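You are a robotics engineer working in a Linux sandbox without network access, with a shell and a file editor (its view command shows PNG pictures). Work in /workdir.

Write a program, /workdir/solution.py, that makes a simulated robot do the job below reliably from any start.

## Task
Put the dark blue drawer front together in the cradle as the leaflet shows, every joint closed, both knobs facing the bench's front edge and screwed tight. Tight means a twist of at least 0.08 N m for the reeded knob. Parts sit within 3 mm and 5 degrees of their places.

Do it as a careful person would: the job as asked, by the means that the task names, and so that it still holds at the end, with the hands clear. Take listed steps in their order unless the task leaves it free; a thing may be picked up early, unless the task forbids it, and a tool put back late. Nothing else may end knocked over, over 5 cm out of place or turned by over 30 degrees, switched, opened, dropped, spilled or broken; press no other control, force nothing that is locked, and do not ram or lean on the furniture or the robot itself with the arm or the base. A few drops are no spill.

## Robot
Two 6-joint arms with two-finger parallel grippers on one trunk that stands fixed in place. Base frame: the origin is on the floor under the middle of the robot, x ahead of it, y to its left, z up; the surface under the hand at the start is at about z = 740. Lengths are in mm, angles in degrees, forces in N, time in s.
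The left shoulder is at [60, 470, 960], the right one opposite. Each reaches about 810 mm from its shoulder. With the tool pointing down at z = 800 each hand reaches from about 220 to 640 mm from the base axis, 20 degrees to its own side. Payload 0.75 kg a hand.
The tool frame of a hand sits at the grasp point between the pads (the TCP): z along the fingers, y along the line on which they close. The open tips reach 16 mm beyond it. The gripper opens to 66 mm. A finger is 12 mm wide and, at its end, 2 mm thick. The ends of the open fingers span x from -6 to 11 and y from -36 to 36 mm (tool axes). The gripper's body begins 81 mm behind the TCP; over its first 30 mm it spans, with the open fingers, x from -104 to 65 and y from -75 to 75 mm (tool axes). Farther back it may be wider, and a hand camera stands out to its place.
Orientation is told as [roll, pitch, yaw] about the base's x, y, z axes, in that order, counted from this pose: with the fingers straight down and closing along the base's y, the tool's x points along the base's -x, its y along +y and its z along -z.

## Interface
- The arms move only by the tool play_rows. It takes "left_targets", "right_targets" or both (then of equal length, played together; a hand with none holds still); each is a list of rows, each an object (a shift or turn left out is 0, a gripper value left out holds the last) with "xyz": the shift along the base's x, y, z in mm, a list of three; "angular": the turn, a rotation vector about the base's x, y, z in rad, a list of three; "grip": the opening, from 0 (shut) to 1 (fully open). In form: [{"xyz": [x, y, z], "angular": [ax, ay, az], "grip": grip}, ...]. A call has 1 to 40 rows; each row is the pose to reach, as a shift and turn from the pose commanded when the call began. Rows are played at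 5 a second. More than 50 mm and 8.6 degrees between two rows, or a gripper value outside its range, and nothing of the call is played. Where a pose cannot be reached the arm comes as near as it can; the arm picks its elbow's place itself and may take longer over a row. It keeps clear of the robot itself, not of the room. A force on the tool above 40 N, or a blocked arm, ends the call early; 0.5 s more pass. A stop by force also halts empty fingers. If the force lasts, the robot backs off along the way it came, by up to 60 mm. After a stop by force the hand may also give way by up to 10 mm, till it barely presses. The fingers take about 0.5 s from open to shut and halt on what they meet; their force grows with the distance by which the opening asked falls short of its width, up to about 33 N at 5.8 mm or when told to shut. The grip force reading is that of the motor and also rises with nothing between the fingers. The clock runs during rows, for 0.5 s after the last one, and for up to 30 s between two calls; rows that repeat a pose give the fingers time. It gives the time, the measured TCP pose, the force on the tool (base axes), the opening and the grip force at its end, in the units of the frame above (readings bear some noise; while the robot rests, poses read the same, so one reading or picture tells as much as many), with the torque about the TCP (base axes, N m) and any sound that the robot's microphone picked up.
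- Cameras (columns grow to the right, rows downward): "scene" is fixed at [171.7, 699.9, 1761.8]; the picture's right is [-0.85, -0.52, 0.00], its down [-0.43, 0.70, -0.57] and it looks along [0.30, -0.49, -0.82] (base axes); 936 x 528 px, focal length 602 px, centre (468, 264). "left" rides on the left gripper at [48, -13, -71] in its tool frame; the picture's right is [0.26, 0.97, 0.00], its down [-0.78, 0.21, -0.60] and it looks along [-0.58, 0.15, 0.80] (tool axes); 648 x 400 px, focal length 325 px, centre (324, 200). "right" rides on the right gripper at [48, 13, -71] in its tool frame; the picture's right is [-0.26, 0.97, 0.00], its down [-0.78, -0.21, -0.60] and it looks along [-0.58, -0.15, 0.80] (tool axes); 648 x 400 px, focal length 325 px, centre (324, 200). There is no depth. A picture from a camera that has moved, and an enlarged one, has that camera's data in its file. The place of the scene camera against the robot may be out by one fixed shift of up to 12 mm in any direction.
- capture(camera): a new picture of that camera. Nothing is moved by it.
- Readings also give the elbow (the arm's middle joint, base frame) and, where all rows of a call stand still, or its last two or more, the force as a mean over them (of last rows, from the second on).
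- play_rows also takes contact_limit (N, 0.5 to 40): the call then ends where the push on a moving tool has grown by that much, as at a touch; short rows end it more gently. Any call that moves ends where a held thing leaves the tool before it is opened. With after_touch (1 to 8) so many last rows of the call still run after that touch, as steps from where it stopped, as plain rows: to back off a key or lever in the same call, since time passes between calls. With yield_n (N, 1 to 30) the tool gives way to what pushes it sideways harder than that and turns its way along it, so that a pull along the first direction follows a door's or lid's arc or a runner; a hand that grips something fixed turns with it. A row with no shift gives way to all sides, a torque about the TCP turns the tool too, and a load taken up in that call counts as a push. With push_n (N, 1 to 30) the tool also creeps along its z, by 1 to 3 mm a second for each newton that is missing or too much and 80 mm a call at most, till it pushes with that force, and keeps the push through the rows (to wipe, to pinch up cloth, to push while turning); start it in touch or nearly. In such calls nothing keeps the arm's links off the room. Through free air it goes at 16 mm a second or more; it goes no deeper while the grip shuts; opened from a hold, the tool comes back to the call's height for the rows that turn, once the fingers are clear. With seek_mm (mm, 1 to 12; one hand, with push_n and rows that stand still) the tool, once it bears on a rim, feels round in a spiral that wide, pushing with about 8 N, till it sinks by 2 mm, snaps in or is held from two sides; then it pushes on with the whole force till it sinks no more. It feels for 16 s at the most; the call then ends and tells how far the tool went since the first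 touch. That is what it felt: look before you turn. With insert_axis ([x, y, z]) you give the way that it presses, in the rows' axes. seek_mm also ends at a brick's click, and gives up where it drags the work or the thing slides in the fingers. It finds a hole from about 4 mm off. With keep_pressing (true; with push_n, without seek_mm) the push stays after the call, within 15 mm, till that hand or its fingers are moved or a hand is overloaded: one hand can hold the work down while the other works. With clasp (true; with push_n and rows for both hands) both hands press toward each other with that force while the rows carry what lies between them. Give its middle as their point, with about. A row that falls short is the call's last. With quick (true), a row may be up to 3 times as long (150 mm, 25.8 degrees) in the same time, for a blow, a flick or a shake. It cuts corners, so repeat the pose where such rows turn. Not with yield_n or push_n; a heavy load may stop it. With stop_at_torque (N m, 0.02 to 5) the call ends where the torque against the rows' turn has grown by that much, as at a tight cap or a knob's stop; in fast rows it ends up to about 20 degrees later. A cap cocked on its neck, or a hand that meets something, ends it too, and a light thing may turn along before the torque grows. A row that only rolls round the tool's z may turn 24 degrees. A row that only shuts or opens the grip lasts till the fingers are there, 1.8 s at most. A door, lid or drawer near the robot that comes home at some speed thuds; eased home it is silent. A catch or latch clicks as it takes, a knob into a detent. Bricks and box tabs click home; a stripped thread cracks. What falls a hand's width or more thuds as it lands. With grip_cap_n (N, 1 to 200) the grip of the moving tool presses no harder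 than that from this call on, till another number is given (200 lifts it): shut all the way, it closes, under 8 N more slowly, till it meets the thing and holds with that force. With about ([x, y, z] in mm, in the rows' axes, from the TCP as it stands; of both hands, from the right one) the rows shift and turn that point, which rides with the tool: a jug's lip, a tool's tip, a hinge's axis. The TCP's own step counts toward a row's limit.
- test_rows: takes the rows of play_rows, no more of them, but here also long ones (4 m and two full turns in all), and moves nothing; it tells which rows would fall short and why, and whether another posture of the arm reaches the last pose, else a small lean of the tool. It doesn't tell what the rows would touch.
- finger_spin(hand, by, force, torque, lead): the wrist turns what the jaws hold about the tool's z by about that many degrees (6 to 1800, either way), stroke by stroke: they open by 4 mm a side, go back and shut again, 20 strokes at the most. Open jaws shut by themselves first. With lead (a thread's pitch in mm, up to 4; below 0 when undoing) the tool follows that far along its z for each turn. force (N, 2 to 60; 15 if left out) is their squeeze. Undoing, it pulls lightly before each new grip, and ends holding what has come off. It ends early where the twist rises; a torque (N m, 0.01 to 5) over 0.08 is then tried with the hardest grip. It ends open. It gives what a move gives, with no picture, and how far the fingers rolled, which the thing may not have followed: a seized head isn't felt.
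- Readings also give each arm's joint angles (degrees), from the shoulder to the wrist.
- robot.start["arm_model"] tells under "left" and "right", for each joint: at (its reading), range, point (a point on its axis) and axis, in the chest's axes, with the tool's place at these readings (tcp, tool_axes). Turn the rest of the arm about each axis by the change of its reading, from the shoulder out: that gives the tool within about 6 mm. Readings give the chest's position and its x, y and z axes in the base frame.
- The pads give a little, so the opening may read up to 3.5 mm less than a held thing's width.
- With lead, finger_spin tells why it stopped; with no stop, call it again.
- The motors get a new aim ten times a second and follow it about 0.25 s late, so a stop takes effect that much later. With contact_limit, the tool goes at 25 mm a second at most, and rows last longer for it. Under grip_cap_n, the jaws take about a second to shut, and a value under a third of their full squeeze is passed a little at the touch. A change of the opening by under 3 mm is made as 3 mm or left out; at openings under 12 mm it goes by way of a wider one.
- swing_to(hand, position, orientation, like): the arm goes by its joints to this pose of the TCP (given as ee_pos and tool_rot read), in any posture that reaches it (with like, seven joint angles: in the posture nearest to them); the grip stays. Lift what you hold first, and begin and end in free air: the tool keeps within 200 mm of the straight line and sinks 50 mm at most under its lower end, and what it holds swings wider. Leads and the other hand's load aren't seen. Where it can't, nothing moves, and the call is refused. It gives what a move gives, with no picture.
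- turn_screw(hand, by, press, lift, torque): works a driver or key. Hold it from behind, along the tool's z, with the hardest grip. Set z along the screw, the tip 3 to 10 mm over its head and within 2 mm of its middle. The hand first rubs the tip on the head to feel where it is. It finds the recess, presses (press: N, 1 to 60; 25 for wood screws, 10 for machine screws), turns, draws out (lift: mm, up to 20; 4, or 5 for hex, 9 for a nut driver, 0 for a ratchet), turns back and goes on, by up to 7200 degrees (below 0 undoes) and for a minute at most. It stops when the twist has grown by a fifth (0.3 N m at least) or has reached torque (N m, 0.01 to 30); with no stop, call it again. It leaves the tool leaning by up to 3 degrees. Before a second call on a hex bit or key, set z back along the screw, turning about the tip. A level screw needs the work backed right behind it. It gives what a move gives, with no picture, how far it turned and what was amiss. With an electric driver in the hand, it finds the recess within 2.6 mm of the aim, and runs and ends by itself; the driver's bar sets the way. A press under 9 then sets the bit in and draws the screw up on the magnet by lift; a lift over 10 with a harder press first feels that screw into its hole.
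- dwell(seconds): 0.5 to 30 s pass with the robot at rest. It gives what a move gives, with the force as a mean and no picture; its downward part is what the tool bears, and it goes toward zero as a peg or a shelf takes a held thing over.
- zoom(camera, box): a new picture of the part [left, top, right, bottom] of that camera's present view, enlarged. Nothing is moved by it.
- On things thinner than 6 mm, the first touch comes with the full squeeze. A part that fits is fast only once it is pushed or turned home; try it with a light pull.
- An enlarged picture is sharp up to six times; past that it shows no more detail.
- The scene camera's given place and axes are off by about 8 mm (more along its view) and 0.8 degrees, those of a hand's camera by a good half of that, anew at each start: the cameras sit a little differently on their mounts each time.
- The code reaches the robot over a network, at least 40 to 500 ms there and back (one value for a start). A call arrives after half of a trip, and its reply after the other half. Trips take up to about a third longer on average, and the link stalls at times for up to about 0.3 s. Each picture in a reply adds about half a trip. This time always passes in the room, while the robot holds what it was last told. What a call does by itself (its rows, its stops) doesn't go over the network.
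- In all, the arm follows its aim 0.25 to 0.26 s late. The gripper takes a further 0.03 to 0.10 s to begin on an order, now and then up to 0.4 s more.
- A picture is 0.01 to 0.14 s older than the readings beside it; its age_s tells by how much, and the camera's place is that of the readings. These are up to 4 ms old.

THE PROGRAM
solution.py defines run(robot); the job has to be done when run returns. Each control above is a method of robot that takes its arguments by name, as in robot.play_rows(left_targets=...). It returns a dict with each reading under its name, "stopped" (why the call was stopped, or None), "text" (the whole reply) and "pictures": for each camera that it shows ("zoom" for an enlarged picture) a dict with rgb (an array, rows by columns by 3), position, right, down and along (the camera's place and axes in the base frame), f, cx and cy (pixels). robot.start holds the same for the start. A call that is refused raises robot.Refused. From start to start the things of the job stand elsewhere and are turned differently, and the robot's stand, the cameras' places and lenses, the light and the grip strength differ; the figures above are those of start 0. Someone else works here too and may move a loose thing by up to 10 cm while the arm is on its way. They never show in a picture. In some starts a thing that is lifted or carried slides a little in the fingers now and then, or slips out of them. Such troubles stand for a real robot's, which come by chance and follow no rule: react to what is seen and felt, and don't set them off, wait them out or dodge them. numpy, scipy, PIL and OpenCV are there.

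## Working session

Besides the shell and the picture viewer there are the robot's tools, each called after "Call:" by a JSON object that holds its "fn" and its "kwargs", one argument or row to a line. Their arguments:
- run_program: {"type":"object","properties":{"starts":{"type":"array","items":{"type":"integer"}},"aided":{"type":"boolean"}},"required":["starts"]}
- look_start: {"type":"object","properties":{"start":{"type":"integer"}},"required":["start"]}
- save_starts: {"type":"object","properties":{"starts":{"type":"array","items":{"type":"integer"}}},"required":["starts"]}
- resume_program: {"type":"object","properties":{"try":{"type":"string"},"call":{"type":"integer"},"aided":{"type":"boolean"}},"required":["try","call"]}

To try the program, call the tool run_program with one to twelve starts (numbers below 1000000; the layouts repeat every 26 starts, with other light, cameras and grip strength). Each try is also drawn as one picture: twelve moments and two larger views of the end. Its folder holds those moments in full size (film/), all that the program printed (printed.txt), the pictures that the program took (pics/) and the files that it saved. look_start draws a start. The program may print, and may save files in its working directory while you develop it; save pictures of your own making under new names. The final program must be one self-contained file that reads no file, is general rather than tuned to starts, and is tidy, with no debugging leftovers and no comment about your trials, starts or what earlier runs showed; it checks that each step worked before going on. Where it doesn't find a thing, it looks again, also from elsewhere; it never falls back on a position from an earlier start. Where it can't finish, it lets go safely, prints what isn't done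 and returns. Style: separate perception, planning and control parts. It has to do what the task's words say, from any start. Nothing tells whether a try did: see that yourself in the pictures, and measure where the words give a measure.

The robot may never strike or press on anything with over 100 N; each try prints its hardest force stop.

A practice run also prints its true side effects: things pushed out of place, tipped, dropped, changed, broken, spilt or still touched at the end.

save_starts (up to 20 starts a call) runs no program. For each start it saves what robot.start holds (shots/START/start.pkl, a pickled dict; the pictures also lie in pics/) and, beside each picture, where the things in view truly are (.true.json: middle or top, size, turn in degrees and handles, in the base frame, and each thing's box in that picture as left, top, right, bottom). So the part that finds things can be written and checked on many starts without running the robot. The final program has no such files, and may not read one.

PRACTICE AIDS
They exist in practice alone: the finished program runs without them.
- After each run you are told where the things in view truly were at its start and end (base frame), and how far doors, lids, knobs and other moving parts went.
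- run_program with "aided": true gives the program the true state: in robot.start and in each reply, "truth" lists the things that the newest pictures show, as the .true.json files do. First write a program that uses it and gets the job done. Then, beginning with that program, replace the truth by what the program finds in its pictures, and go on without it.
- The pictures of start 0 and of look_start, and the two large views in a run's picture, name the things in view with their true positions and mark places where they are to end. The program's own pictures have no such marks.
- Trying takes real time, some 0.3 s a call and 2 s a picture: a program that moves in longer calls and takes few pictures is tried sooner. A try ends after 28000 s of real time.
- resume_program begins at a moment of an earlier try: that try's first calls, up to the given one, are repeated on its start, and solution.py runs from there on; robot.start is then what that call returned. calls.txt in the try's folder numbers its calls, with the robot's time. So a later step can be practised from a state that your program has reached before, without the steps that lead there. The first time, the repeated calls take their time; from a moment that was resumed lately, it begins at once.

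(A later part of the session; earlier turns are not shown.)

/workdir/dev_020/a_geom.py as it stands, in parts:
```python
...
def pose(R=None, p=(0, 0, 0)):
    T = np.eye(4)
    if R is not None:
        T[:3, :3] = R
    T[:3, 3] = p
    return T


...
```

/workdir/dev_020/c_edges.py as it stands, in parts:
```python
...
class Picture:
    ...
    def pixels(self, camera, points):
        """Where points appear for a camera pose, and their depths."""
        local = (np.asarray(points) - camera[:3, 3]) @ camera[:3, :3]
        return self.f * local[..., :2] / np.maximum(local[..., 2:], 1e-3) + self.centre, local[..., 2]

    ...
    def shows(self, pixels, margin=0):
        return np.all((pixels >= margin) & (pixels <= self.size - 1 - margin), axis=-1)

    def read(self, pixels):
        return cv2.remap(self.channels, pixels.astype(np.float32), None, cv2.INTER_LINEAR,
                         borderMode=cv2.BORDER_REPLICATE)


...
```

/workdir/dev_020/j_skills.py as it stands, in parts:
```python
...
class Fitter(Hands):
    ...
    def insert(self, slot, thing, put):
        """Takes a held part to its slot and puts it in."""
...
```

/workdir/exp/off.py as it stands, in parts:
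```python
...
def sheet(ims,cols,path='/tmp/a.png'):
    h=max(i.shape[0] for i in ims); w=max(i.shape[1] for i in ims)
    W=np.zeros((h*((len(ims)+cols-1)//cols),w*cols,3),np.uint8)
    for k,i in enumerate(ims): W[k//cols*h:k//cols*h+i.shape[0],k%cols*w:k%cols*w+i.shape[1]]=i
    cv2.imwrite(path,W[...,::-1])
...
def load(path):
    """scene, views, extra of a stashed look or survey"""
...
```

View /tmp/a.png

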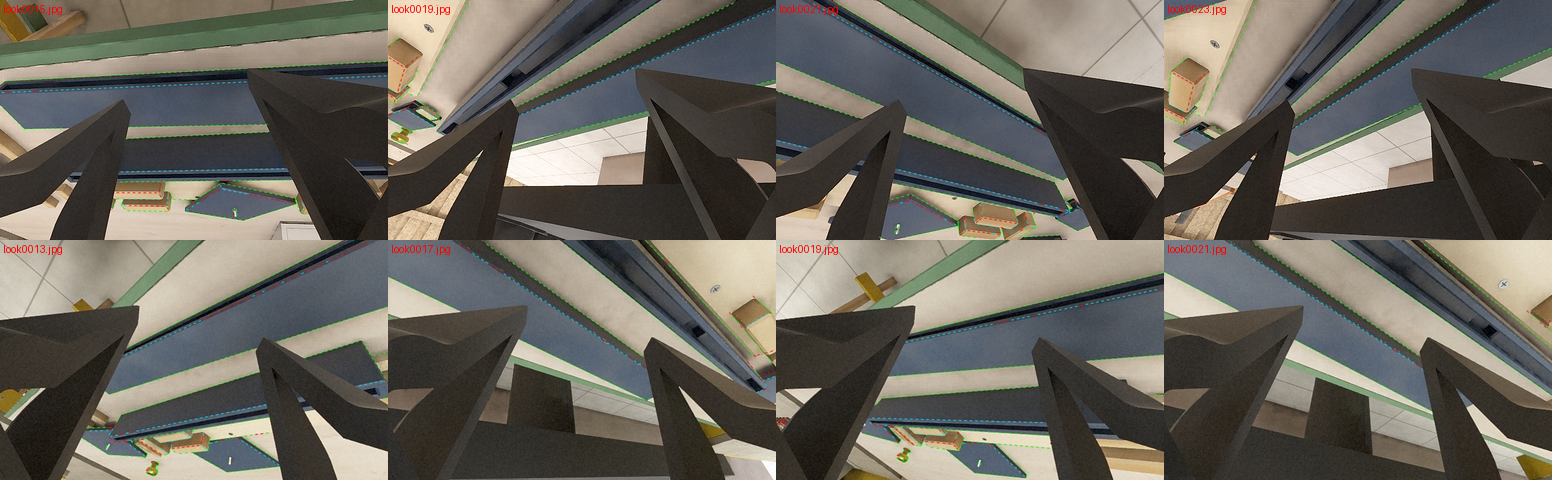

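```bash
cd /workdir; for s in 0 1 2 3 4 5 8 12; do echo "== $s"; grep -A1 INSPECT runs/020_start$s/log.txt | grep -v "^--" | python3 -c "
import sys,re
L=sys.stdin.read().strip().split('\n')
for a,b in zip(L[::2],L[1::2]):
    v=re.findall(r'\[ *(-?[\d.]+) +(-?[\d.]+) +(-?[\d.]+) *\]',a); t=eval(b[b.index('TRUE')+4:]); r=[x for x in t if x[0]=='ra']
    print(a[:11],'faults' if '[]' not in a else 'ok    ','bel x',' '.join(x[0] for x in v),'| true rails',sorted((x[3],x[1]) for x in r))
"; done;  p(){ echo "== $1"; awk -v a=$2 -v b=$3 '/^\[/{n=substr($1,2)+0; if(n>=a&&n<=b)print}' runs/020_start$1/log.txt | grep -v checkpoint | cut -c1-${W:-150}; }; p 3 758 790; p 3 854 880
```

```text
== 0
[544 751] I ok     bel x -0.3 4.2 -0.5 -0.6 -0.1 -0.2 -0.7 -0.3 | true rails [(774, 471), (920, 471)]
[758 1057]  ok     bel x -0.5 -1. -1.4 -0.8 -1. -1.5 -0.5 -1.3 -1.4 | true rails [(774, 471), (920, 471)]
== 1
[533 755] I ok     bel x 0.6 2.2 0.3 0.4 1.2 0. -0.3 0. | true rails [(774, 472), (920, 471)]
[716 1034]  ok     bel x 0.2 0.9 -0.4 -0.7 0.7 -0.1 -0.5 -0.2 -0.4 | true rails [(774, 472), (920, 472)]
== 2
[637 881] I ok     bel x 0. -0.4 -0.5 0.6 -0.4 -0. -0.6 -0.7 | true rails [(774, 472), (920, 471)]
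[752 1080]  ok     bel x -0.6 -0.2 -2.1 -2. -0.9 -1.6 -2.8 -1.8 -1.7 | true rails [(774, 471), (920, 469)]
== 3
[530 838] I faults bel x -0.9 -3.2 -2.9 -3.4 -3. -2.6 -7.2 -4.3 | true rails [(774, 471), (920, 467)]
[604 927] I ok     bel x -0.9 -1.4 -1.9 -1.6 -0.9 -1.4 -2.3 -1.8 | true rails [(774, 471), (920, 471)]
[757 1186]  faults bel x -0.4 -3.4 -3.5 -3.2 -2.7 -3.1 -6.1 -3.2 -3.6 | true rails [(775, 471), (920, 467)]
[790 1234]  faults bel x -1. -3.9 -3.3 -3.3 -3.1 -3. -6. -3.5 -3.2 | true rails [(774, 471), (920, 467)]
[822 1277]  faults bel x -1.2 -2.9 -3.1 -3.4 -2.9 -3.3 -5.8 -3. -3.5 | true rails [(774, 471), (920, 467)]
[853 1319]  faults bel x -1.3 -3.5 -3.1 -3.2 -3.2 -3.1 -6.4 -3.3 -3. | true rails [(775, 471), (920, 466)]
== 4
[575 840] I ok     bel x 0.1 -0.1 0.5 -0.2 1.6 1.2 -0.5 -0.2 | true rails [(774, 471), (920, 472)]
[750 1118]  ok     bel x -0.5 -0.9 -0.6 -1. -0.4 -0.3 -2.1 -1.3 -1.5 | true rails [(774, 471), (920, 470)]
== 5
[498 750] I ok     bel x -0.5 0.1 -0.1 -1. 1.4 0.1 -0.6 -0.4 | true rails [(774, 471), (920, 471)]
[677 1055]  ok     bel x -0.2 -0.6 -0.3 -0.2 0.9 -0.2 -1. -1.1 -0.5 | true rails [(774, 471), (920, 470)]
== 8
[629 825] I ok     bel x -0.2 -0.4 1. -1. -0.3 0.2 -0.4 -0.8 | true rails [(774, 471), (920, 471)]
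[805 1095]  ok     bel x 0.2 -1. -0.6 -0.3 -1.6 -0.6 -2.5 -1.5 -1.4 | true rails [(774, 471), (920, 469)]
== 12
[578 802] I ok     bel x 0. 1. 0.1 0. 1.5 0.1 -0.1 0. | true rails [(774, 471), (920, 472)]
[741 1047]  faults bel x -0.3 -0.4 -1.7 -1.5 -0.9 -1.8 -3.3 -2.1 -1.7 | true rails [(774, 471), (920, 468)]
[782 1092]  faults bel x -0.5 -2.7 -2.9 -2.2 -1.5 -2.4 -4.8 -2.4 -2. | true rails [(774, 471), (920, 467)]
[823 1144]  ok     bel x -0.5 -1.8 -1.8 -1.5 -0.9 -1.8 -2.9 -1.9 -1.8 | true rails [(774, 471), (920, 468)]
== 3
[758 1188] RESEAT top rail
[762 1203]     look rail 37 d1.7/0.9 84/95 61/62   ERR [-0.   8.5 -0.5]
[765 1205]     look rail 37 d0.9/0.4 80/88 63/63   ERR [ 0.   8.6 -0.3]
[771 1210]     look rail 37 d1.1/1.2 74/80 53/53   ERR [-0.6  0.5 -0.8]
[771 1210]     lift -0.5..0.6 aside 1.7 [1.2 0.8 0.1] rot [0.1 0.6 0.2] lean -2.1 F [-1.  1. -1.]
[771 1210]   PUSH top rail 5
[771 1210]     lift -0.5..0.6 aside 1.7 [1.2 0.8 0.1] rot [0.1 0.6 0.2] lean -2.1 F [-1.  1. -1.]
[772 1212]     lift -0.8..0.3 aside 2.3 [ 1.3  0.8 -0.2] rot [-0.2  0.1  0.3] lean -2.1 F [  9. -11.  15.]
[774 1212]     look rail 37 d0.7/0.2 73/80 54/54   ERR [-0.3  0.  -1.2]
[774 1212]     lift -0.6..-0.3 aside 1.7 [ 0.7  0.4 -0.4] rot [ 0.  -0.3  0.3] lean -1.8 F [  9. -11.  15.]
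[780 1217]     look rail 37 d0.3/0.4 76/84 54/54   ERR [ 1.   0.2 -0.3]
[785 1223]     look rail 37 d2.9/1.3 67/76 63/63   ERR [ 0.4  9.8 -0.8]
[785 1223]     lift -0.9..-0.3 aside 0.9 [ 0.6 -0.1 -0.6] rot [0.1 0.3 0.1] lean -2.3 F 
[790 1234]     look rail 37 d0.8/0.3 236/246 46/48   ERR [ 0.1  9.7 -0.3]
[790 1234]     lift -0.4..0.3 aside 1.0 [-1.   0.8 -0. ] rot [ 0.  -1.6  0.1] lean -0.0 F 
[790 1234]     lift -0.4..0.0 aside 0.8 [ 0.8 -0.1 -0.2] rot [-0.1 -0.1  0. ] lean -2.6 F 
[790 1234] INSPECT ['left stile', 'left panel', 'top rail', 'left knob'] [-1.   0.8 -0. ] [-3.9  1.2  0.3] [-3.3  0.7 -0.2] [-3.3  0.7  1.1] [-3.1  2.
[790 1234]   TRUE [('kn', 451, 12, 845), ('kn', 451, 170, 845), ('mu', 469, 91, 847), ('pa', 463, 13, 846), ('pa', 463, 170, 846), ('ra', 467, 90, 920
== 3
[854 1321] RESEAT top rail
[858 1335]     look rail 37 d0.6/0.4 54/71 94/95   ERR [ 1.3  9.3 -0.3]
[861 1337]     look rail 37 d0.8/0.4 48/59 94/96   ERR [1.7 9.  0.2]
[865 1340]     look rail 37 d1.0/0.7 36/43 81/81   ERR [0.2 0.1 0.9]
[865 1340]     lift -0.8..2.4 aside 2.9 [ 1.1 -1.4  0.8] rot [-0.5  0.2  0.5] lean -2.7 F [-1.  1.  6.]
[865 1340]   PUSH top rail 5
[865 1340]     lift -0.8..2.4 aside 2.9 [ 1.1 -1.4  0.8] rot [-0.5  0.2  0.5] lean -2.7 F [-1.  1.  6.]
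[866 1342]     lift -0.8..2.4 aside 1.9 [ 0.6 -0.9  0.8] rot [-0.5  0.   0.3] lean -2.7 F [ 6. -8. 10.]
[868 1342]     look rail 37 d0.2/0.3 37/42 80/80   ERR [ 0.8 -0.4  1.1]
[868 1342]     lift -0.3..2.4 aside 2.9 [ 1.4 -0.9  1. ] rot [-0.4  0.   0.4] lean -3.0 F [ 6. -8. 10.]
[875 1348]     look rail 37 d0.2/0.7 29/35 80/80   ERR [ 0.6 -0.8  0.2]
[880 1353]     look rail 37 d4.4/1.6 34/39 91/93   ERR [ 0.6 10.1 -2.2]
[880 1353]     lift -4.1..0.0 aside 7.5 [ 7.5  1.  -2.1] rot [ 0.5  3.2 -0.3] lean -4.6 F 
[880 1353] SETBACK Setback("the top rail isn't home") ['reseat', 'fit', 'check_home']
```

```bash
cd /workdir; cat exp/t2.py; python3 exp/t2.py 020_start3 725 880;  python3 exp/t2.py 020_start12 715 830
```

```text
import sys; sys.path.insert(0,'/workdir/exp')
from off import *
d=sys.argv[1]; a,b=map(int,sys.argv[2:4])
for f in sorted(glob.glob(f'runs/{d}/look*.pkl')):
    n=int(f[-8:-4])
    if not a<=n<=b: continue
    S,V,X=load(f); S.track(V,X); C=inverse(S.pose(S.cradle))
    o=[]
    for t in S.things:
        if t.kind in (RAIL,STILE,MUNTIN):
            T=C@S.pose(t); o.append('%s%s x%.1f y%.1f z%.1f l%.1f'%(t.kind.name[:2],'*' if t.holder else '',*T[:3,3],np.degrees(np.arcsin(T[0,2]*np.sign(T[2,2])))))
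    print(n,' | '.join(o))
732 st x-0.4 y-156.7 z106.6 l-0.3 | ra x-0.8 y0.8 z180.3 l0.7 | ra x-0.3 y0.3 z34.0 l-0.9 | mu x-0.3 y-0.0 z106.7 l-0.7 | st x-0.3 y157.7 z106.9 l0.0
757 st x-3.5 y-156.5 z106.6 l-2.7 | ra x-6.1 y0.7 z179.7 l-2.5 | ra x-0.4 y0.5 z33.6 l-2.4 | mu x-3.2 y0.2 z106.3 l-2.8 | st x-3.4 y158.5 z106.2 l-2.6
762 st x-3.4 y-156.6 z106.3 l-2.3 | ra x-6.2 y0.4 z179.5 l-2.6 | ra x-0.9 y0.7 z34.1 l-1.6 | mu x-3.6 y0.2 z107.1 l-2.7 | st x-3.6 y158.7 z106.9 l-2.5
765 st x-3.5 y-156.6 z106.5 l-2.3 | ra x-6.1 y0.5 z179.7 l-2.5 | ra x-1.2 y0.8 z34.3 l-1.1 | mu x-3.7 y0.4 z107.2 l-2.6 | st x-3.6 y158.8 z107.1 l-2.5
771 st x-2.9 y-156.6 z106.6 l-1.8 | ra* x-4.7 y1.6 z179.6 l-1.5 | ra x-1.3 y0.9 z34.4 l-0.7 | mu x-3.4 y0.5 z107.6 l-2.4 | st x-3.2 y158.8 z107.1 l-2.2
774 st x-2.5 y-156.6 z106.7 l-1.3 | ra* x-4.4 y1.2 z179.2 l-2.1 | ra x-1.3 y0.8 z34.4 l-0.8 | mu x-3.1 y0.5 z107.8 l-1.9 | st x-3.0 y158.7 z107.0 l-2.0
780 st x0.3 y-156.6 z107.0 l1.0 | ra* x1.1 y0.3 z179.1 l-0.2 | ra x-1.1 y0.8 z34.5 l0.3 | mu x-0.3 y0.6 z108.0 l0.3 | st x-0.2 y158.7 z107.1 l0.4
785 st x-3.4 y-156.6 z107.1 l-2.1 | ra x-5.7 y0.8 z179.3 l-2.0 | ra x-1.4 y0.8 z34.5 l-1.0 | mu x-3.6 y0.7 z108.0 l-2.3 | st x-3.5 y158.8 z107.1 l-2.3
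790 st x-3.3 y-156.8 z106.8 l-2.6 | ra x-6.0 y0.7 z179.7 l-2.7 | ra x-1.0 y0.8 z34.5 l-1.6 | mu x-3.3 y0.7 z108.1 l-2.5 | st x-3.9 y158.7 z107.3 l-2.7
795 st x-4.1 y-157.3 z107.3 l-2.2 | ra x-5.9 y1.1 z179.6 l-2.3 | ra x-1.6 y0.5 z34.9 l-1.1 | mu x-3.4 y0.6 z108.4 l-2.5 | st x-3.9 y158.7 z107.4 l-2.7
798 st x-4.0 y-157.2 z107.2 l-2.1 | ra x-5.9 y1.9 z179.8 l-1.8 | ra x-1.6 y0.6 z34.9 l-0.9 | mu x-3.4 y0.7 z108.4 l-2.5 | st x-4.0 y158.8 z107.5 l-2.7
803 st x-3.1 y-157.1 z107.2 l-1.3 | ra* x-5.2 y2.1 z179.5 l-1.7 | ra x-1.7 y0.6 z34.9 l-0.7 | mu x-3.7 y0.5 z108.6 l-2.1 | st x-3.6 y158.7 z107.4 l-2.3
806 st x-2.3 y-157.3 z107.5 l-0.7 | ra* x-4.8 y1.0 z179.7 l-1.7 | ra x-1.6 y0.5 z35.0 l-0.1 | mu x-3.2 y0.5 z108.7 l-1.8 | st x-3.0 y158.7 z107.4 l-2.0
812 st x0.0 y-157.3 z107.8 l0.7 | ra* x0.8 y0.6 z179.7 l0.2 | ra x-1.3 y0.4 z35.4 l1.2 | mu x-1.0 y0.5 z109.0 l-0.4 | st x-0.9 y158.7 z107.5 l-0.7
817 st x-3.5 y-157.3 z107.7 l-1.9 | ra x-5.3 y0.3 z180.2 l-2.2 | ra x-1.8 y0.4 z35.3 l-0.6 | mu x-4.0 y0.6 z108.9 l-2.4 | st x-3.7 y158.7 z107.5 l-2.6
822 st x-3.1 y-156.9 z107.8 l-2.2 | ra x-5.8 y0.7 z179.6 l-2.4 | ra x-1.2 y0.2 z34.9 l-1.5 | mu x-3.4 y0.7 z108.6 l-2.3 | st x-2.9 y157.8 z106.1 l-2.7
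827 st x-3.0 y-157.0 z107.7 l-2.2 | ra x-5.9 y0.4 z179.4 l-2.3 | ra x-1.3 y0.2 z35.0 l-1.3 | mu x-3.3 y0.7 z108.7 l-2.2 | st x-2.9 y157.8 z106.1 l-2.7
830 st x-2.9 y-156.9 z107.8 l-2.3 | ra x-5.7 y0.7 z179.6 l-2.3 | ra x-1.4 y0.2 z35.1 l-1.2 | mu x-3.4 y0.9 z108.8 l-2.2 | st x-2.9 y157.8 z106.1 l-2.7
834 st x-2.8 y-156.8 z107.8 l-2.4 | ra* x-5.5 y0.8 z179.8 l-2.5 | ra x-1.4 y0.2 z35.2 l-0.6 | mu x-3.1 y0.9 z108.8 l-2.2 | st x-2.6 y157.8 z106.1 l-2.8
837 st x-2.9 y-156.8 z107.8 l-2.5 | ra* x-5.5 y0.7 z180.0 l-2.1 | ra x-1.4 y0.2 z35.2 l-0.6 | mu x-3.4 y1.0 z108.8 l-2.4 | st x-2.8 y157.8 z106.0 l-3.0
843 st x0.1 y-156.6 z108.3 l0.0 | ra* x0.7 y0.5 z179.9 l0.2 | ra x-1.2 y0.2 z35.3 l0.5 | mu x-0.2 y1.0 z108.9 l0.2 | st x0.2 y157.8 z106.0 l-0.4
848 st x-2.8 y-156.6 z107.5 l-2.1 | ra x-5.7 y1.0 z179.9 l-2.3 | ra x-1.6 y0.4 z35.1 l-1.2 | mu x-3.3 y1.1 z108.8 l-2.0 | st x-3.0 y157.9 z106.2 l-2.7
853 st x-3.1 y-156.5 z107.3 l-2.4 | ra x-6.4 y0.7 z180.0 l-2.9 | ra x-1.3 y0.4 z35.1 l-1.9 | mu x-3.2 y1.0 z109.1 l-2.2 | st x-3.5 y157.9 z106.1 l-3.0
858 st x-3.1 y-156.5 z107.1 l-2.4 | ra x-5.9 y0.3 z179.7 l-2.5 | ra x-1.1 y0.3 z34.6 l-1.7 | mu x-3.2 y0.9 z108.8 l-2.2 | st x-3.3 y157.9 z105.5 l-2.8
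861 st x-3.1 y-156.5 z107.1 l-2.4 | ra x-5.5 y-0.1 z180.2 l-2.5 | ra x-1.2 y0.3 z34.6 l-1.3 | mu x-3.3 y1.0 z108.8 l-2.2 | st x-3.3 y157.9 z105.5 l-2.7
865 st x-3.4 y-156.6 z107.2 l-3.0 | ra* x-5.7 y-0.4 z180.4 l-2.5 | ra x-1.1 y0.2 z34.5 l-0.7 | mu x-3.3 y1.0 z108.9 l-2.4 | st x-3.2 y157.9 z105.3 l-2.8
868 st x-3.5 y-156.6 z107.1 l-3.3 | ra* x-6.0 y0.1 z180.6 l-3.0 | ra x-1.0 y0.2 z34.5 l-0.3 | mu x-3.7 y1.0 z108.8 l-2.8 | st x-3.3 y157.9 z105.2 l-3.0
875 st x-4.9 y-156.5 z107.0 l-4.5 | ra* x0.7 y-0.3 z180.5 l-0.0 | ra x-1.1 y0.3 z34.4 l-0.7 | mu x-5.4 y1.0 z108.7 l-4.3 | st x-4.9 y157.9 z105.1 l-4.4
880 st x-4.4 y-156.5 z106.9 l-4.8 | ra x-2.6 y2.0 z177.8 l-1.4 | ra x-0.8 y0.5 z34.5 l0.8 | mu x-4.8 y0.9 z108.9 l-4.4 | st x-4.4 y157.9 z105.4 l-4.5
717 ra x0.5 y1.2 z179.5 l1.0 | ra x0.1 y0.5 z34.0 l1.6 | mu x0.2 y1.0 z107.3 l-0.8 | st x0.8 y-156.6 z106.7 l-0.3 | st x0.9 y158.1 z106.6 l-1.1
741 ra x-3.3 y-0.7 z179.8 l-1.6 | ra x-0.3 y-0.6 z34.5 l-0.4 | mu x-1.5 y-0.6 z107.9 l-1.4 | st x-1.7 y-158.5 z106.6 l-1.2 | st x-0.4 y156.9 z107.7 l-1.3
746 ra x-3.1 y-0.6 z179.6 l-1.8 | ra x-0.5 y-0.4 z34.5 l-0.5 | mu x-1.7 y-0.2 z108.0 l-1.5 | st x-1.7 y-158.4 z106.7 l-1.2 | st x-0.5 y156.9 z107.7 l-1.2
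749 ra x-3.1 y-0.6 z179.6 l-2.0 | ra x-0.5 y-0.4 z34.4 l-0.5 | mu x-1.7 y-0.1 z108.0 l-1.5 | st x-1.6 y-158.4 z106.5 l-1.2 | st x-0.5 y157.0 z107.5 l-1.1
755 ra* x-3.1 y-0.5 z180.4 l-2.6 | ra x-0.5 y-0.4 z34.4 l-0.5 | mu x-1.4 y-0.1 z108.1 l-1.1 | st x-1.3 y-158.4 z106.5 l-0.9 | st x-0.2 y157.0 z107.5 l-0.9
758 ra* x-2.9 y-1.9 z180.1 l-1.9 | ra x-0.7 y-0.4 z34.4 l-1.0 | mu x-1.7 y-0.1 z108.2 l-1.2 | st x-1.6 y-158.4 z106.6 l-0.9 | st x-0.2 y157.0 z107.5 l-0.5
765 ra* x1.7 y1.2 z180.6 l-0.2 | ra x-0.4 y-0.5 z34.2 l-0.2 | mu x0.9 y-0.2 z107.0 l0.6 | st x0.8 y-158.4 z106.7 l1.1 | st x0.9 y157.1 z107.1 l0.1
772 ra* x0.4 y0.8 z180.3 l-0.2 | ra x-0.5 y-0.5 z34.2 l-0.9 | mu x0.3 y-0.2 z107.0 l0.3 | st x-0.2 y-158.4 z106.8 l0.5 | st x0.2 y157.1 z107.1 l-0.4
777 ra x-4.7 y-0.1 z179.7 l-2.5 | ra x-0.8 y-0.4 z34.2 l-1.8 | mu x-2.5 y-0.0 z106.8 l-2.2 | st x-2.5 y-158.3 z107.2 l-1.5 | st x-2.4 y157.1 z107.0 l-2.4
782 ra x-4.8 y0.1 z180.1 l-3.3 | ra x-0.5 y-0.5 z34.3 l-1.7 | mu x-2.2 y-0.1 z106.9 l-2.4 | st x-2.9 y-158.2 z107.3 l-2.0 | st x-2.7 y157.2 z107.0 l-2.6
788 ra x-4.7 y0.0 z180.1 l-3.4 | ra x-0.4 y-0.6 z34.4 l-1.6 | mu x-2.1 y0.2 z106.7 l-2.2 | st x-2.8 y-158.1 z107.8 l-1.9 | st x-2.7 y157.2 z106.8 l-2.6
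791 ra x-5.1 y-0.1 z180.4 l-3.5 | ra x-0.4 y-0.6 z34.4 l-1.5 | mu x-2.1 y0.3 z106.6 l-2.1 | st x-2.8 y-158.1 z107.9 l-1.8 | st x-2.7 y157.2 z106.7 l-2.6
796 ra* x-4.7 y0.2 z180.4 l-3.5 | ra x-0.3 y-0.6 z34.4 l-1.1 | mu x-1.9 y0.3 z106.5 l-2.1 | st x-2.5 y-158.1 z108.0 l-1.7 | st x-2.5 y157.2 z106.6 l-2.6
799 ra* x-4.2 y-0.6 z180.4 l-2.8 | ra x-0.1 y-0.6 z34.5 l-0.4 | mu x-1.4 y0.3 z106.5 l-1.8 | st x-1.9 y-158.1 z108.1 l-1.5 | st x-2.0 y157.2 z106.6 l-2.4
807 ra* x1.7 y1.5 z180.6 l-0.1 | ra x0.3 y-0.6 z34.2 l-0.0 | mu x0.8 y-0.1 z106.3 l0.0 | st x1.1 y-157.9 z107.8 l1.1 | st x0.6 y157.3 z106.5 l-0.3
813 ra* x-0.6 y0.8 z180.5 l-0.4 | ra x0.3 y-0.5 z34.1 l-0.8 | mu x0.3 y-0.0 z106.3 l-0.3 | st x-0.2 y-157.9 z107.8 l0.1 | st x-0.4 y157.3 z106.4 l-1.0
818 ra x-2.5 y0.4 z179.7 l-3.1 | ra x0.2 y-0.5 z34.1 l-1.3 | mu x-0.8 y0.0 z106.4 l-1.2 | st x-1.5 y-157.9 z107.8 l-1.0 | st x-1.2 y157.3 z106.3 l-1.5
823 ra x-2.9 y0.1 z180.0 l-1.9 | ra x-0.5 y-0.5 z34.4 l-1.3 | mu x-1.5 y0.4 z106.7 l-1.1 | st x-1.8 y-157.7 z107.2 l-0.9 | st x-1.8 y157.6 z107.3 l-1.1
```

```bash
cd /workdir; cat > /tmp/x.py <<'EOF'
import sys; sys.path.insert(0,'/workdir/exp')
from off import *
S,V,X=load('runs/020_start7/survey0432.pkl')
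ims=[]
for v in V:
    C=S.belief.pose(v.camera); p,d=v.picture.pixels(C,np.array([[339.,533,754]]))
    if v.picture.shows(p,10)[0] and d[0]>0:
        r=int(45*v.picture.f/d[0]); u=p[0].astype(int); im=np.pad(v.picture.rgb,((r,r),(r,r),(0,0)))[u[1]:u[1]+2*r,u[0]:u[0]+2*r]
        ims.append(cv2.resize(im,(240,240),interpolation=cv2.INTER_CUBIC))
print(len(ims)); sheet(ims,6)
EOF
python3 /tmp/x.py; cat dev/c_edges.py
```

```text
11

# ======================================================================================
# Perception: pictures, and the edges that a model should show in them
# ======================================================================================


class Picture:
    """A picture as brightness, warmth (red less blue) and green, in units of the bench's brightness."""

    def __init__(self, raw, balance=None):
        rgb = raw["rgb"].astype(np.float32)
        sparse = rgb[::4, ::4].reshape(-1, 3)
        level = sparse.mean(1)
        if balance is None:
            light = sparse[(level >= np.percentile(level, 75)) & (sparse.max(1) < 252)]
            balance = np.median(light / light.mean(1, keepdims=True), axis=0) if len(light) else np.ones(3)
        self.balance = balance
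        mix = np.array([[1 / 3, 1 / 3, 1 / 3], [1, 0, -1], [-0.5, 1, -0.5]]) / balance
        mix /= max(np.percentile(level, 90), 110)
        self.channels = cv2.GaussianBlur(cv2.transform(rgb, mix.astype(np.float32)), (0, 0), 0.7)
        self.f, self.centre = raw["f"], np.array([raw["cx"], raw["cy"]]) - 0.5
        self.size = np.array(rgb.shape[1::-1])

    def pixels(self, camera, points):
        """Where points appear for a camera pose, and their depths."""
        local = (np.asarray(points) - camera[:3, 3]) @ camera[:3, :3]
        return self.f * local[..., :2] / np.maximum(local[..., 2:], 1e-3) + self.centre, local[..., 2]

    def rays(self, camera, pixels):
        """The lines of sight through pixels, scaled to a depth of 1."""
        flat = (pixels - self.centre) / self.f
        return np.concatenate([flat, np.ones_like(flat[..., :1])], axis=-1) @ camera[:3, :3].T

    def shows(self, pixels, margin=0):
        return np.all((pixels >= margin) & (pixels <= self.size - 1 - margin), axis=-1)

    def read(self, pixels):
        return cv2.remap(self.channels, pixels.astype(np.float32), None, cv2.INTER_LINEAR,
                         borderMode=cv2.BORDER_REPLICATE)


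def first_hits(eye, rays, placed):
    """For rays from the eye: the depth, body number, solid number and material of what each meets first."""
    depth = np.full(len(rays), np.inf)
    body, part, material = np.full((3, len(rays)), -1)
    directions = unit(rays)
    for b, (T, shape) in enumerate(placed):
        origin = (eye - T[:3, 3]) @ T[:3, :3]
        local = None
        for k, solid in enumerate(shape.solids):
            to_centre = T[:3, :3] @ (solid.centre - origin)
            beyond = to_centre @ to_centre - solid.radius ** 2
            near = np.flatnonzero(directions @ to_centre > (np.sqrt(beyond) if beyond > 0 else -np.inf))
            if not len(near):
                continue
            if local is None:
                local = rays @ T[:3, :3]
            slope = solid.planes[:, :3] @ local[near].T
            slope[slope == 0] = 1e-12
            t = -(solid.planes[:, :3] @ origin + solid.planes[:, 3])[:, None] / slope
            enter = np.where(slope < 0, t, -np.inf).max(0)
            hit = (enter < np.where(slope > 0, t, np.inf).min(0)) & (enter > 0) & (enter < depth[near])
            near = near[hit]
            depth[near], body[near], part[near], material[near] = enter[hit], b, k, solid.material
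    return depth, body, part, material


class Edges:
    """Points on the visible edges of some bodies in one picture, and what the picture shows across them."""

    CANDIDATES = 3

    def __init__(self, picture, camera, placed, wanted, spacing):
        self.picture = picture
        rows = np.vstack([np.zeros((0, 12))] + [self._sample(camera, *placed[b], b, spacing) for b in wanted])
        self.local, points, tangents = rows[:, 0:3], rows[:, 3:6], rows[:, 6:9]
        self.body, solid, crease = rows[:, 9].astype(int), rows[:, 10].astype(int), rows[:, 11] > 0
        self.pixels, self.depth = picture.pixels(camera, points)
        along = unit(picture.pixels(camera, points + 0.1 * tangents)[0] - self.pixels)
        self.normal = np.c_[along[:, 1], -along[:, 0]]
        keep = self._classify(camera, placed, points, solid, crease)
        for name in ("local", "body", "pixels", "depth", "normal", "weights", "blur", "firm", "sure"):
            setattr(self, name, getattr(self, name)[keep])

    def _sample(self, camera, T, shape, number, spacing):
        """Rows of local point, point, tangent, body, solid and crease flag, evenly spaced in the picture."""
        picture = self.picture
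        relative = inverse(camera) @ T
        sight = unit(inverse(relative)[:3, 3] - (shape.starts + shape.ends) / 2)
        a, b = (sight * shape.normal_a).sum(1), (sight * shape.normal_b).sum(1)
        shown = np.where((a > b)[:, None], shape.normal_a, shape.normal_b)
        mirroring = (np.abs(shown).max(1) > 0.999) & (np.maximum(a, b) < 0.17) & (np.maximum(a, b) > 0.03) & shape.glossy
        chosen = np.flatnonzero(np.where(shape.is_crease, np.minimum(a, b) > 0.08, (a * b < 0) & ~mirroring))
        flip = np.sign((cross(shape.normal_a + shape.normal_b, shape.ends - shape.starts) * -sight).sum(1))[chosen]
        start, end = shape.starts[chosen], shape.ends[chosen]
        p, q = apply(relative, start), apply(relative, end)
        low, high = -picture.centre / picture.f, (picture.size - 1 - picture.centre) / picture.f
        walls = np.array([[1, 0, -low[0]], [0, 1, -low[1]], [-1, 0, high[0]], [0, -1, high[1]]])
        dp, dq = p @ walls.T, q @ walls.T
        crossing = dp / np.where(dp == dq, 1e-12, dp - dq)
        t0, t1 = np.where(dp < 0, crossing, 0).max(1), np.where(dq < 0, crossing, 1).min(1)
        inside = (t0 < t1) & ~((dp < 0) & (dq < 0)).any(1)
        p, q = p + t0[:, None] * (q - p), p + t1[:, None] * (q - p)
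        zp, zq = np.maximum(p[:, 2], 1e-3), np.maximum(q[:, 2], 1e-3)
        length = picture.f * np.linalg.norm(p[:, :2] / zp[:, None] - q[:, :2] / zq[:, None], axis=1)
        count = np.where(inside, length / spacing + (chosen * 0.618) % 1, 0).astype(int)
        edge = np.repeat(np.arange(len(count)), count)
        s = (np.arange(len(edge)) - np.repeat(np.cumsum(count) - count, count) + 0.5) / count[edge]
        s = s * zp[edge] / (s * zp[edge] + (1 - s) * zq[edge])
        span = (end - start)[edge]
        local = start[edge] + (t0[edge] + s * (t1 - t0)[edge])[:, None] * span
        tangents = unit(span) @ T[:3, :3].T * np.where(flip[edge] < 0, -1, 1)[:, None]
        return np.c_[local, apply(T, local), tangents, np.full(len(edge), number),
                     shape.owner[chosen][edge], shape.is_crease[chosen][edge]]

    def _classify(self, camera, placed, points, solid, crease):
        """Finds what lies on both sides of each point, and from that the change of colour to expect."""
        n = len(points)
        side = np.vstack([self.pixels - 1.5 * self.normal, self.pixels + 3.0 * self.normal])
        depth, body, part, material = first_hits(camera[:3, 3], self.picture.rays(camera, side), placed)
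        own = (body == np.tile(self.body, 2)) & (part == np.tile(solid, 2))
        inner, outer, behind = material[:n], material[n:], depth[n:] - self.depth
        slack = 2 + 8 * self.depth / self.picture.f
        keep = own[:n] & self.picture.shows(self.pixels, 3) & np.where(crease, own[n:], behind > -slack)
        keep &= crease | (inner != outer) | (behind > 5)
        self.weights = CONTRAST[inner, outer]
        self.firm = self.weights.any(1) | (crease & (inner == BRASS))
        keep &= self.firm | np.isin(inner, (PAINT, WOOD))
        self.blur = np.where(self.firm, np.where(inner == BRASS, 0.15, 0.08), np.where(crease, 0.5, 0.3))
        self.blur[(behind < slack) & ~crease] = 0.4
        self.sure = self.firm & (outer != ROBOT) & ~((outer == WOOD) & (behind < 45)) & ((inner != ROBOT) | (outer != PAINT))
        return keep

    def strength(self, change, level):
        """How well changes of colour about some levels (one row of each for each point) agree with the expected ones."""
        light = level[..., :1] + 0.08
        change = change / light
        change[..., 1:] -= change[..., :1] * level[..., 1:] / light
        expected = np.einsum("nkc,nc->nk", change, self.weights)
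        return np.where(self.weights.any(1)[:, None], expected, np.hypot(0.6 * change[..., 0], change[..., 1]))

    def agreement(self, shifts, width):
        """How well all points together lie on edges of some width, for each column of their shifts."""
        places, half = self.pixels[:, None] + shifts, self.normal[:, None] * width
        outer, inner = self.picture.read(places + half), self.picture.read(places - half)
        return np.clip(self.strength(outer - inner, (outer + inner) / 2), 0, np.where(self.firm, 0.3, 0.1)[:, None]).sum(0)

    def search(self, reach, spacing):
        """Finds the clearest few edges within reach (pixels) along each point's normal."""
        steps = np.arange(-reach - 4, reach + 5)
        line = self.pixels[:, None] + steps[:, None] * self.normal[:, None]
        along = (self.normal[:, ::-1] * (1, -1))[:, None] * min(spacing / 4, 2.0)
        profile = sum(self.picture.read(line + k * along) for k in (-1, 0, 1)) / 3
        response = self.strength(profile[:, 4:-2] - profile[:, 2:-4], (profile[:, 6:] + profile[:, :-6]) / 2)
        before, here, after = response[:, :-2], response[:, 1:-1], response[:, 2:]
        peak = (here >= before) & (here > after) & (here > 0.04) & self.picture.shows(line[:, 4:-4], 1)
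        score = np.where(peak, here, 0)
        best = np.argsort(-score, axis=1)[:, :self.CANDIDATES]
        fraction = 0.5 * (after - before) / np.maximum(2 * here - before - after, 1e-6)
        self.offsets = np.take_along_axis(steps[4:-4] + np.clip(fraction, -0.5, 0.5), best, 1)
        score = np.take_along_axis(score, best, 1)
        self.scores = np.minimum(score / 0.14, 1) * score / np.maximum(score[:, :1], 1e-6)

    def linearise(self, camera, poses):
        """Each point's shift in the picture since it was sampled, and the twist rates of both its coordinates."""
        points = np.zeros_like(self.local)
        for b in np.unique(self.body):
            points[self.body == b] = apply(poses[b], self.local[self.body == b])
        pixels, depth = self.picture.pixels(camera, points)
        flat = (pixels - self.picture.centre) / self.picture.f
        rate = (camera[:3, :2].T - flat[:, :, None] * camera[:3, 2]) * (self.picture.f / depth)[:, None, None]
        return pixels - self.pixels, np.concatenate([cross(points[:, None], rate), rate], axis=-1)

    def misfit(self, shift, tolerance):
        """The way from each point to its likeliest edge, in pixels, and how far that edge is trusted."""
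        ways = self.offsets - (shift * self.normal).sum(1)[:, None]
        trust = self.scores / (1 + (ways / tolerance[:, None]) ** 2) ** 2
        best = trust.argmax(1)[:, None]
        return np.take_along_axis(ways, best, 1)[:, 0], np.take_along_axis(trust, best, 1)[:, 0]
```

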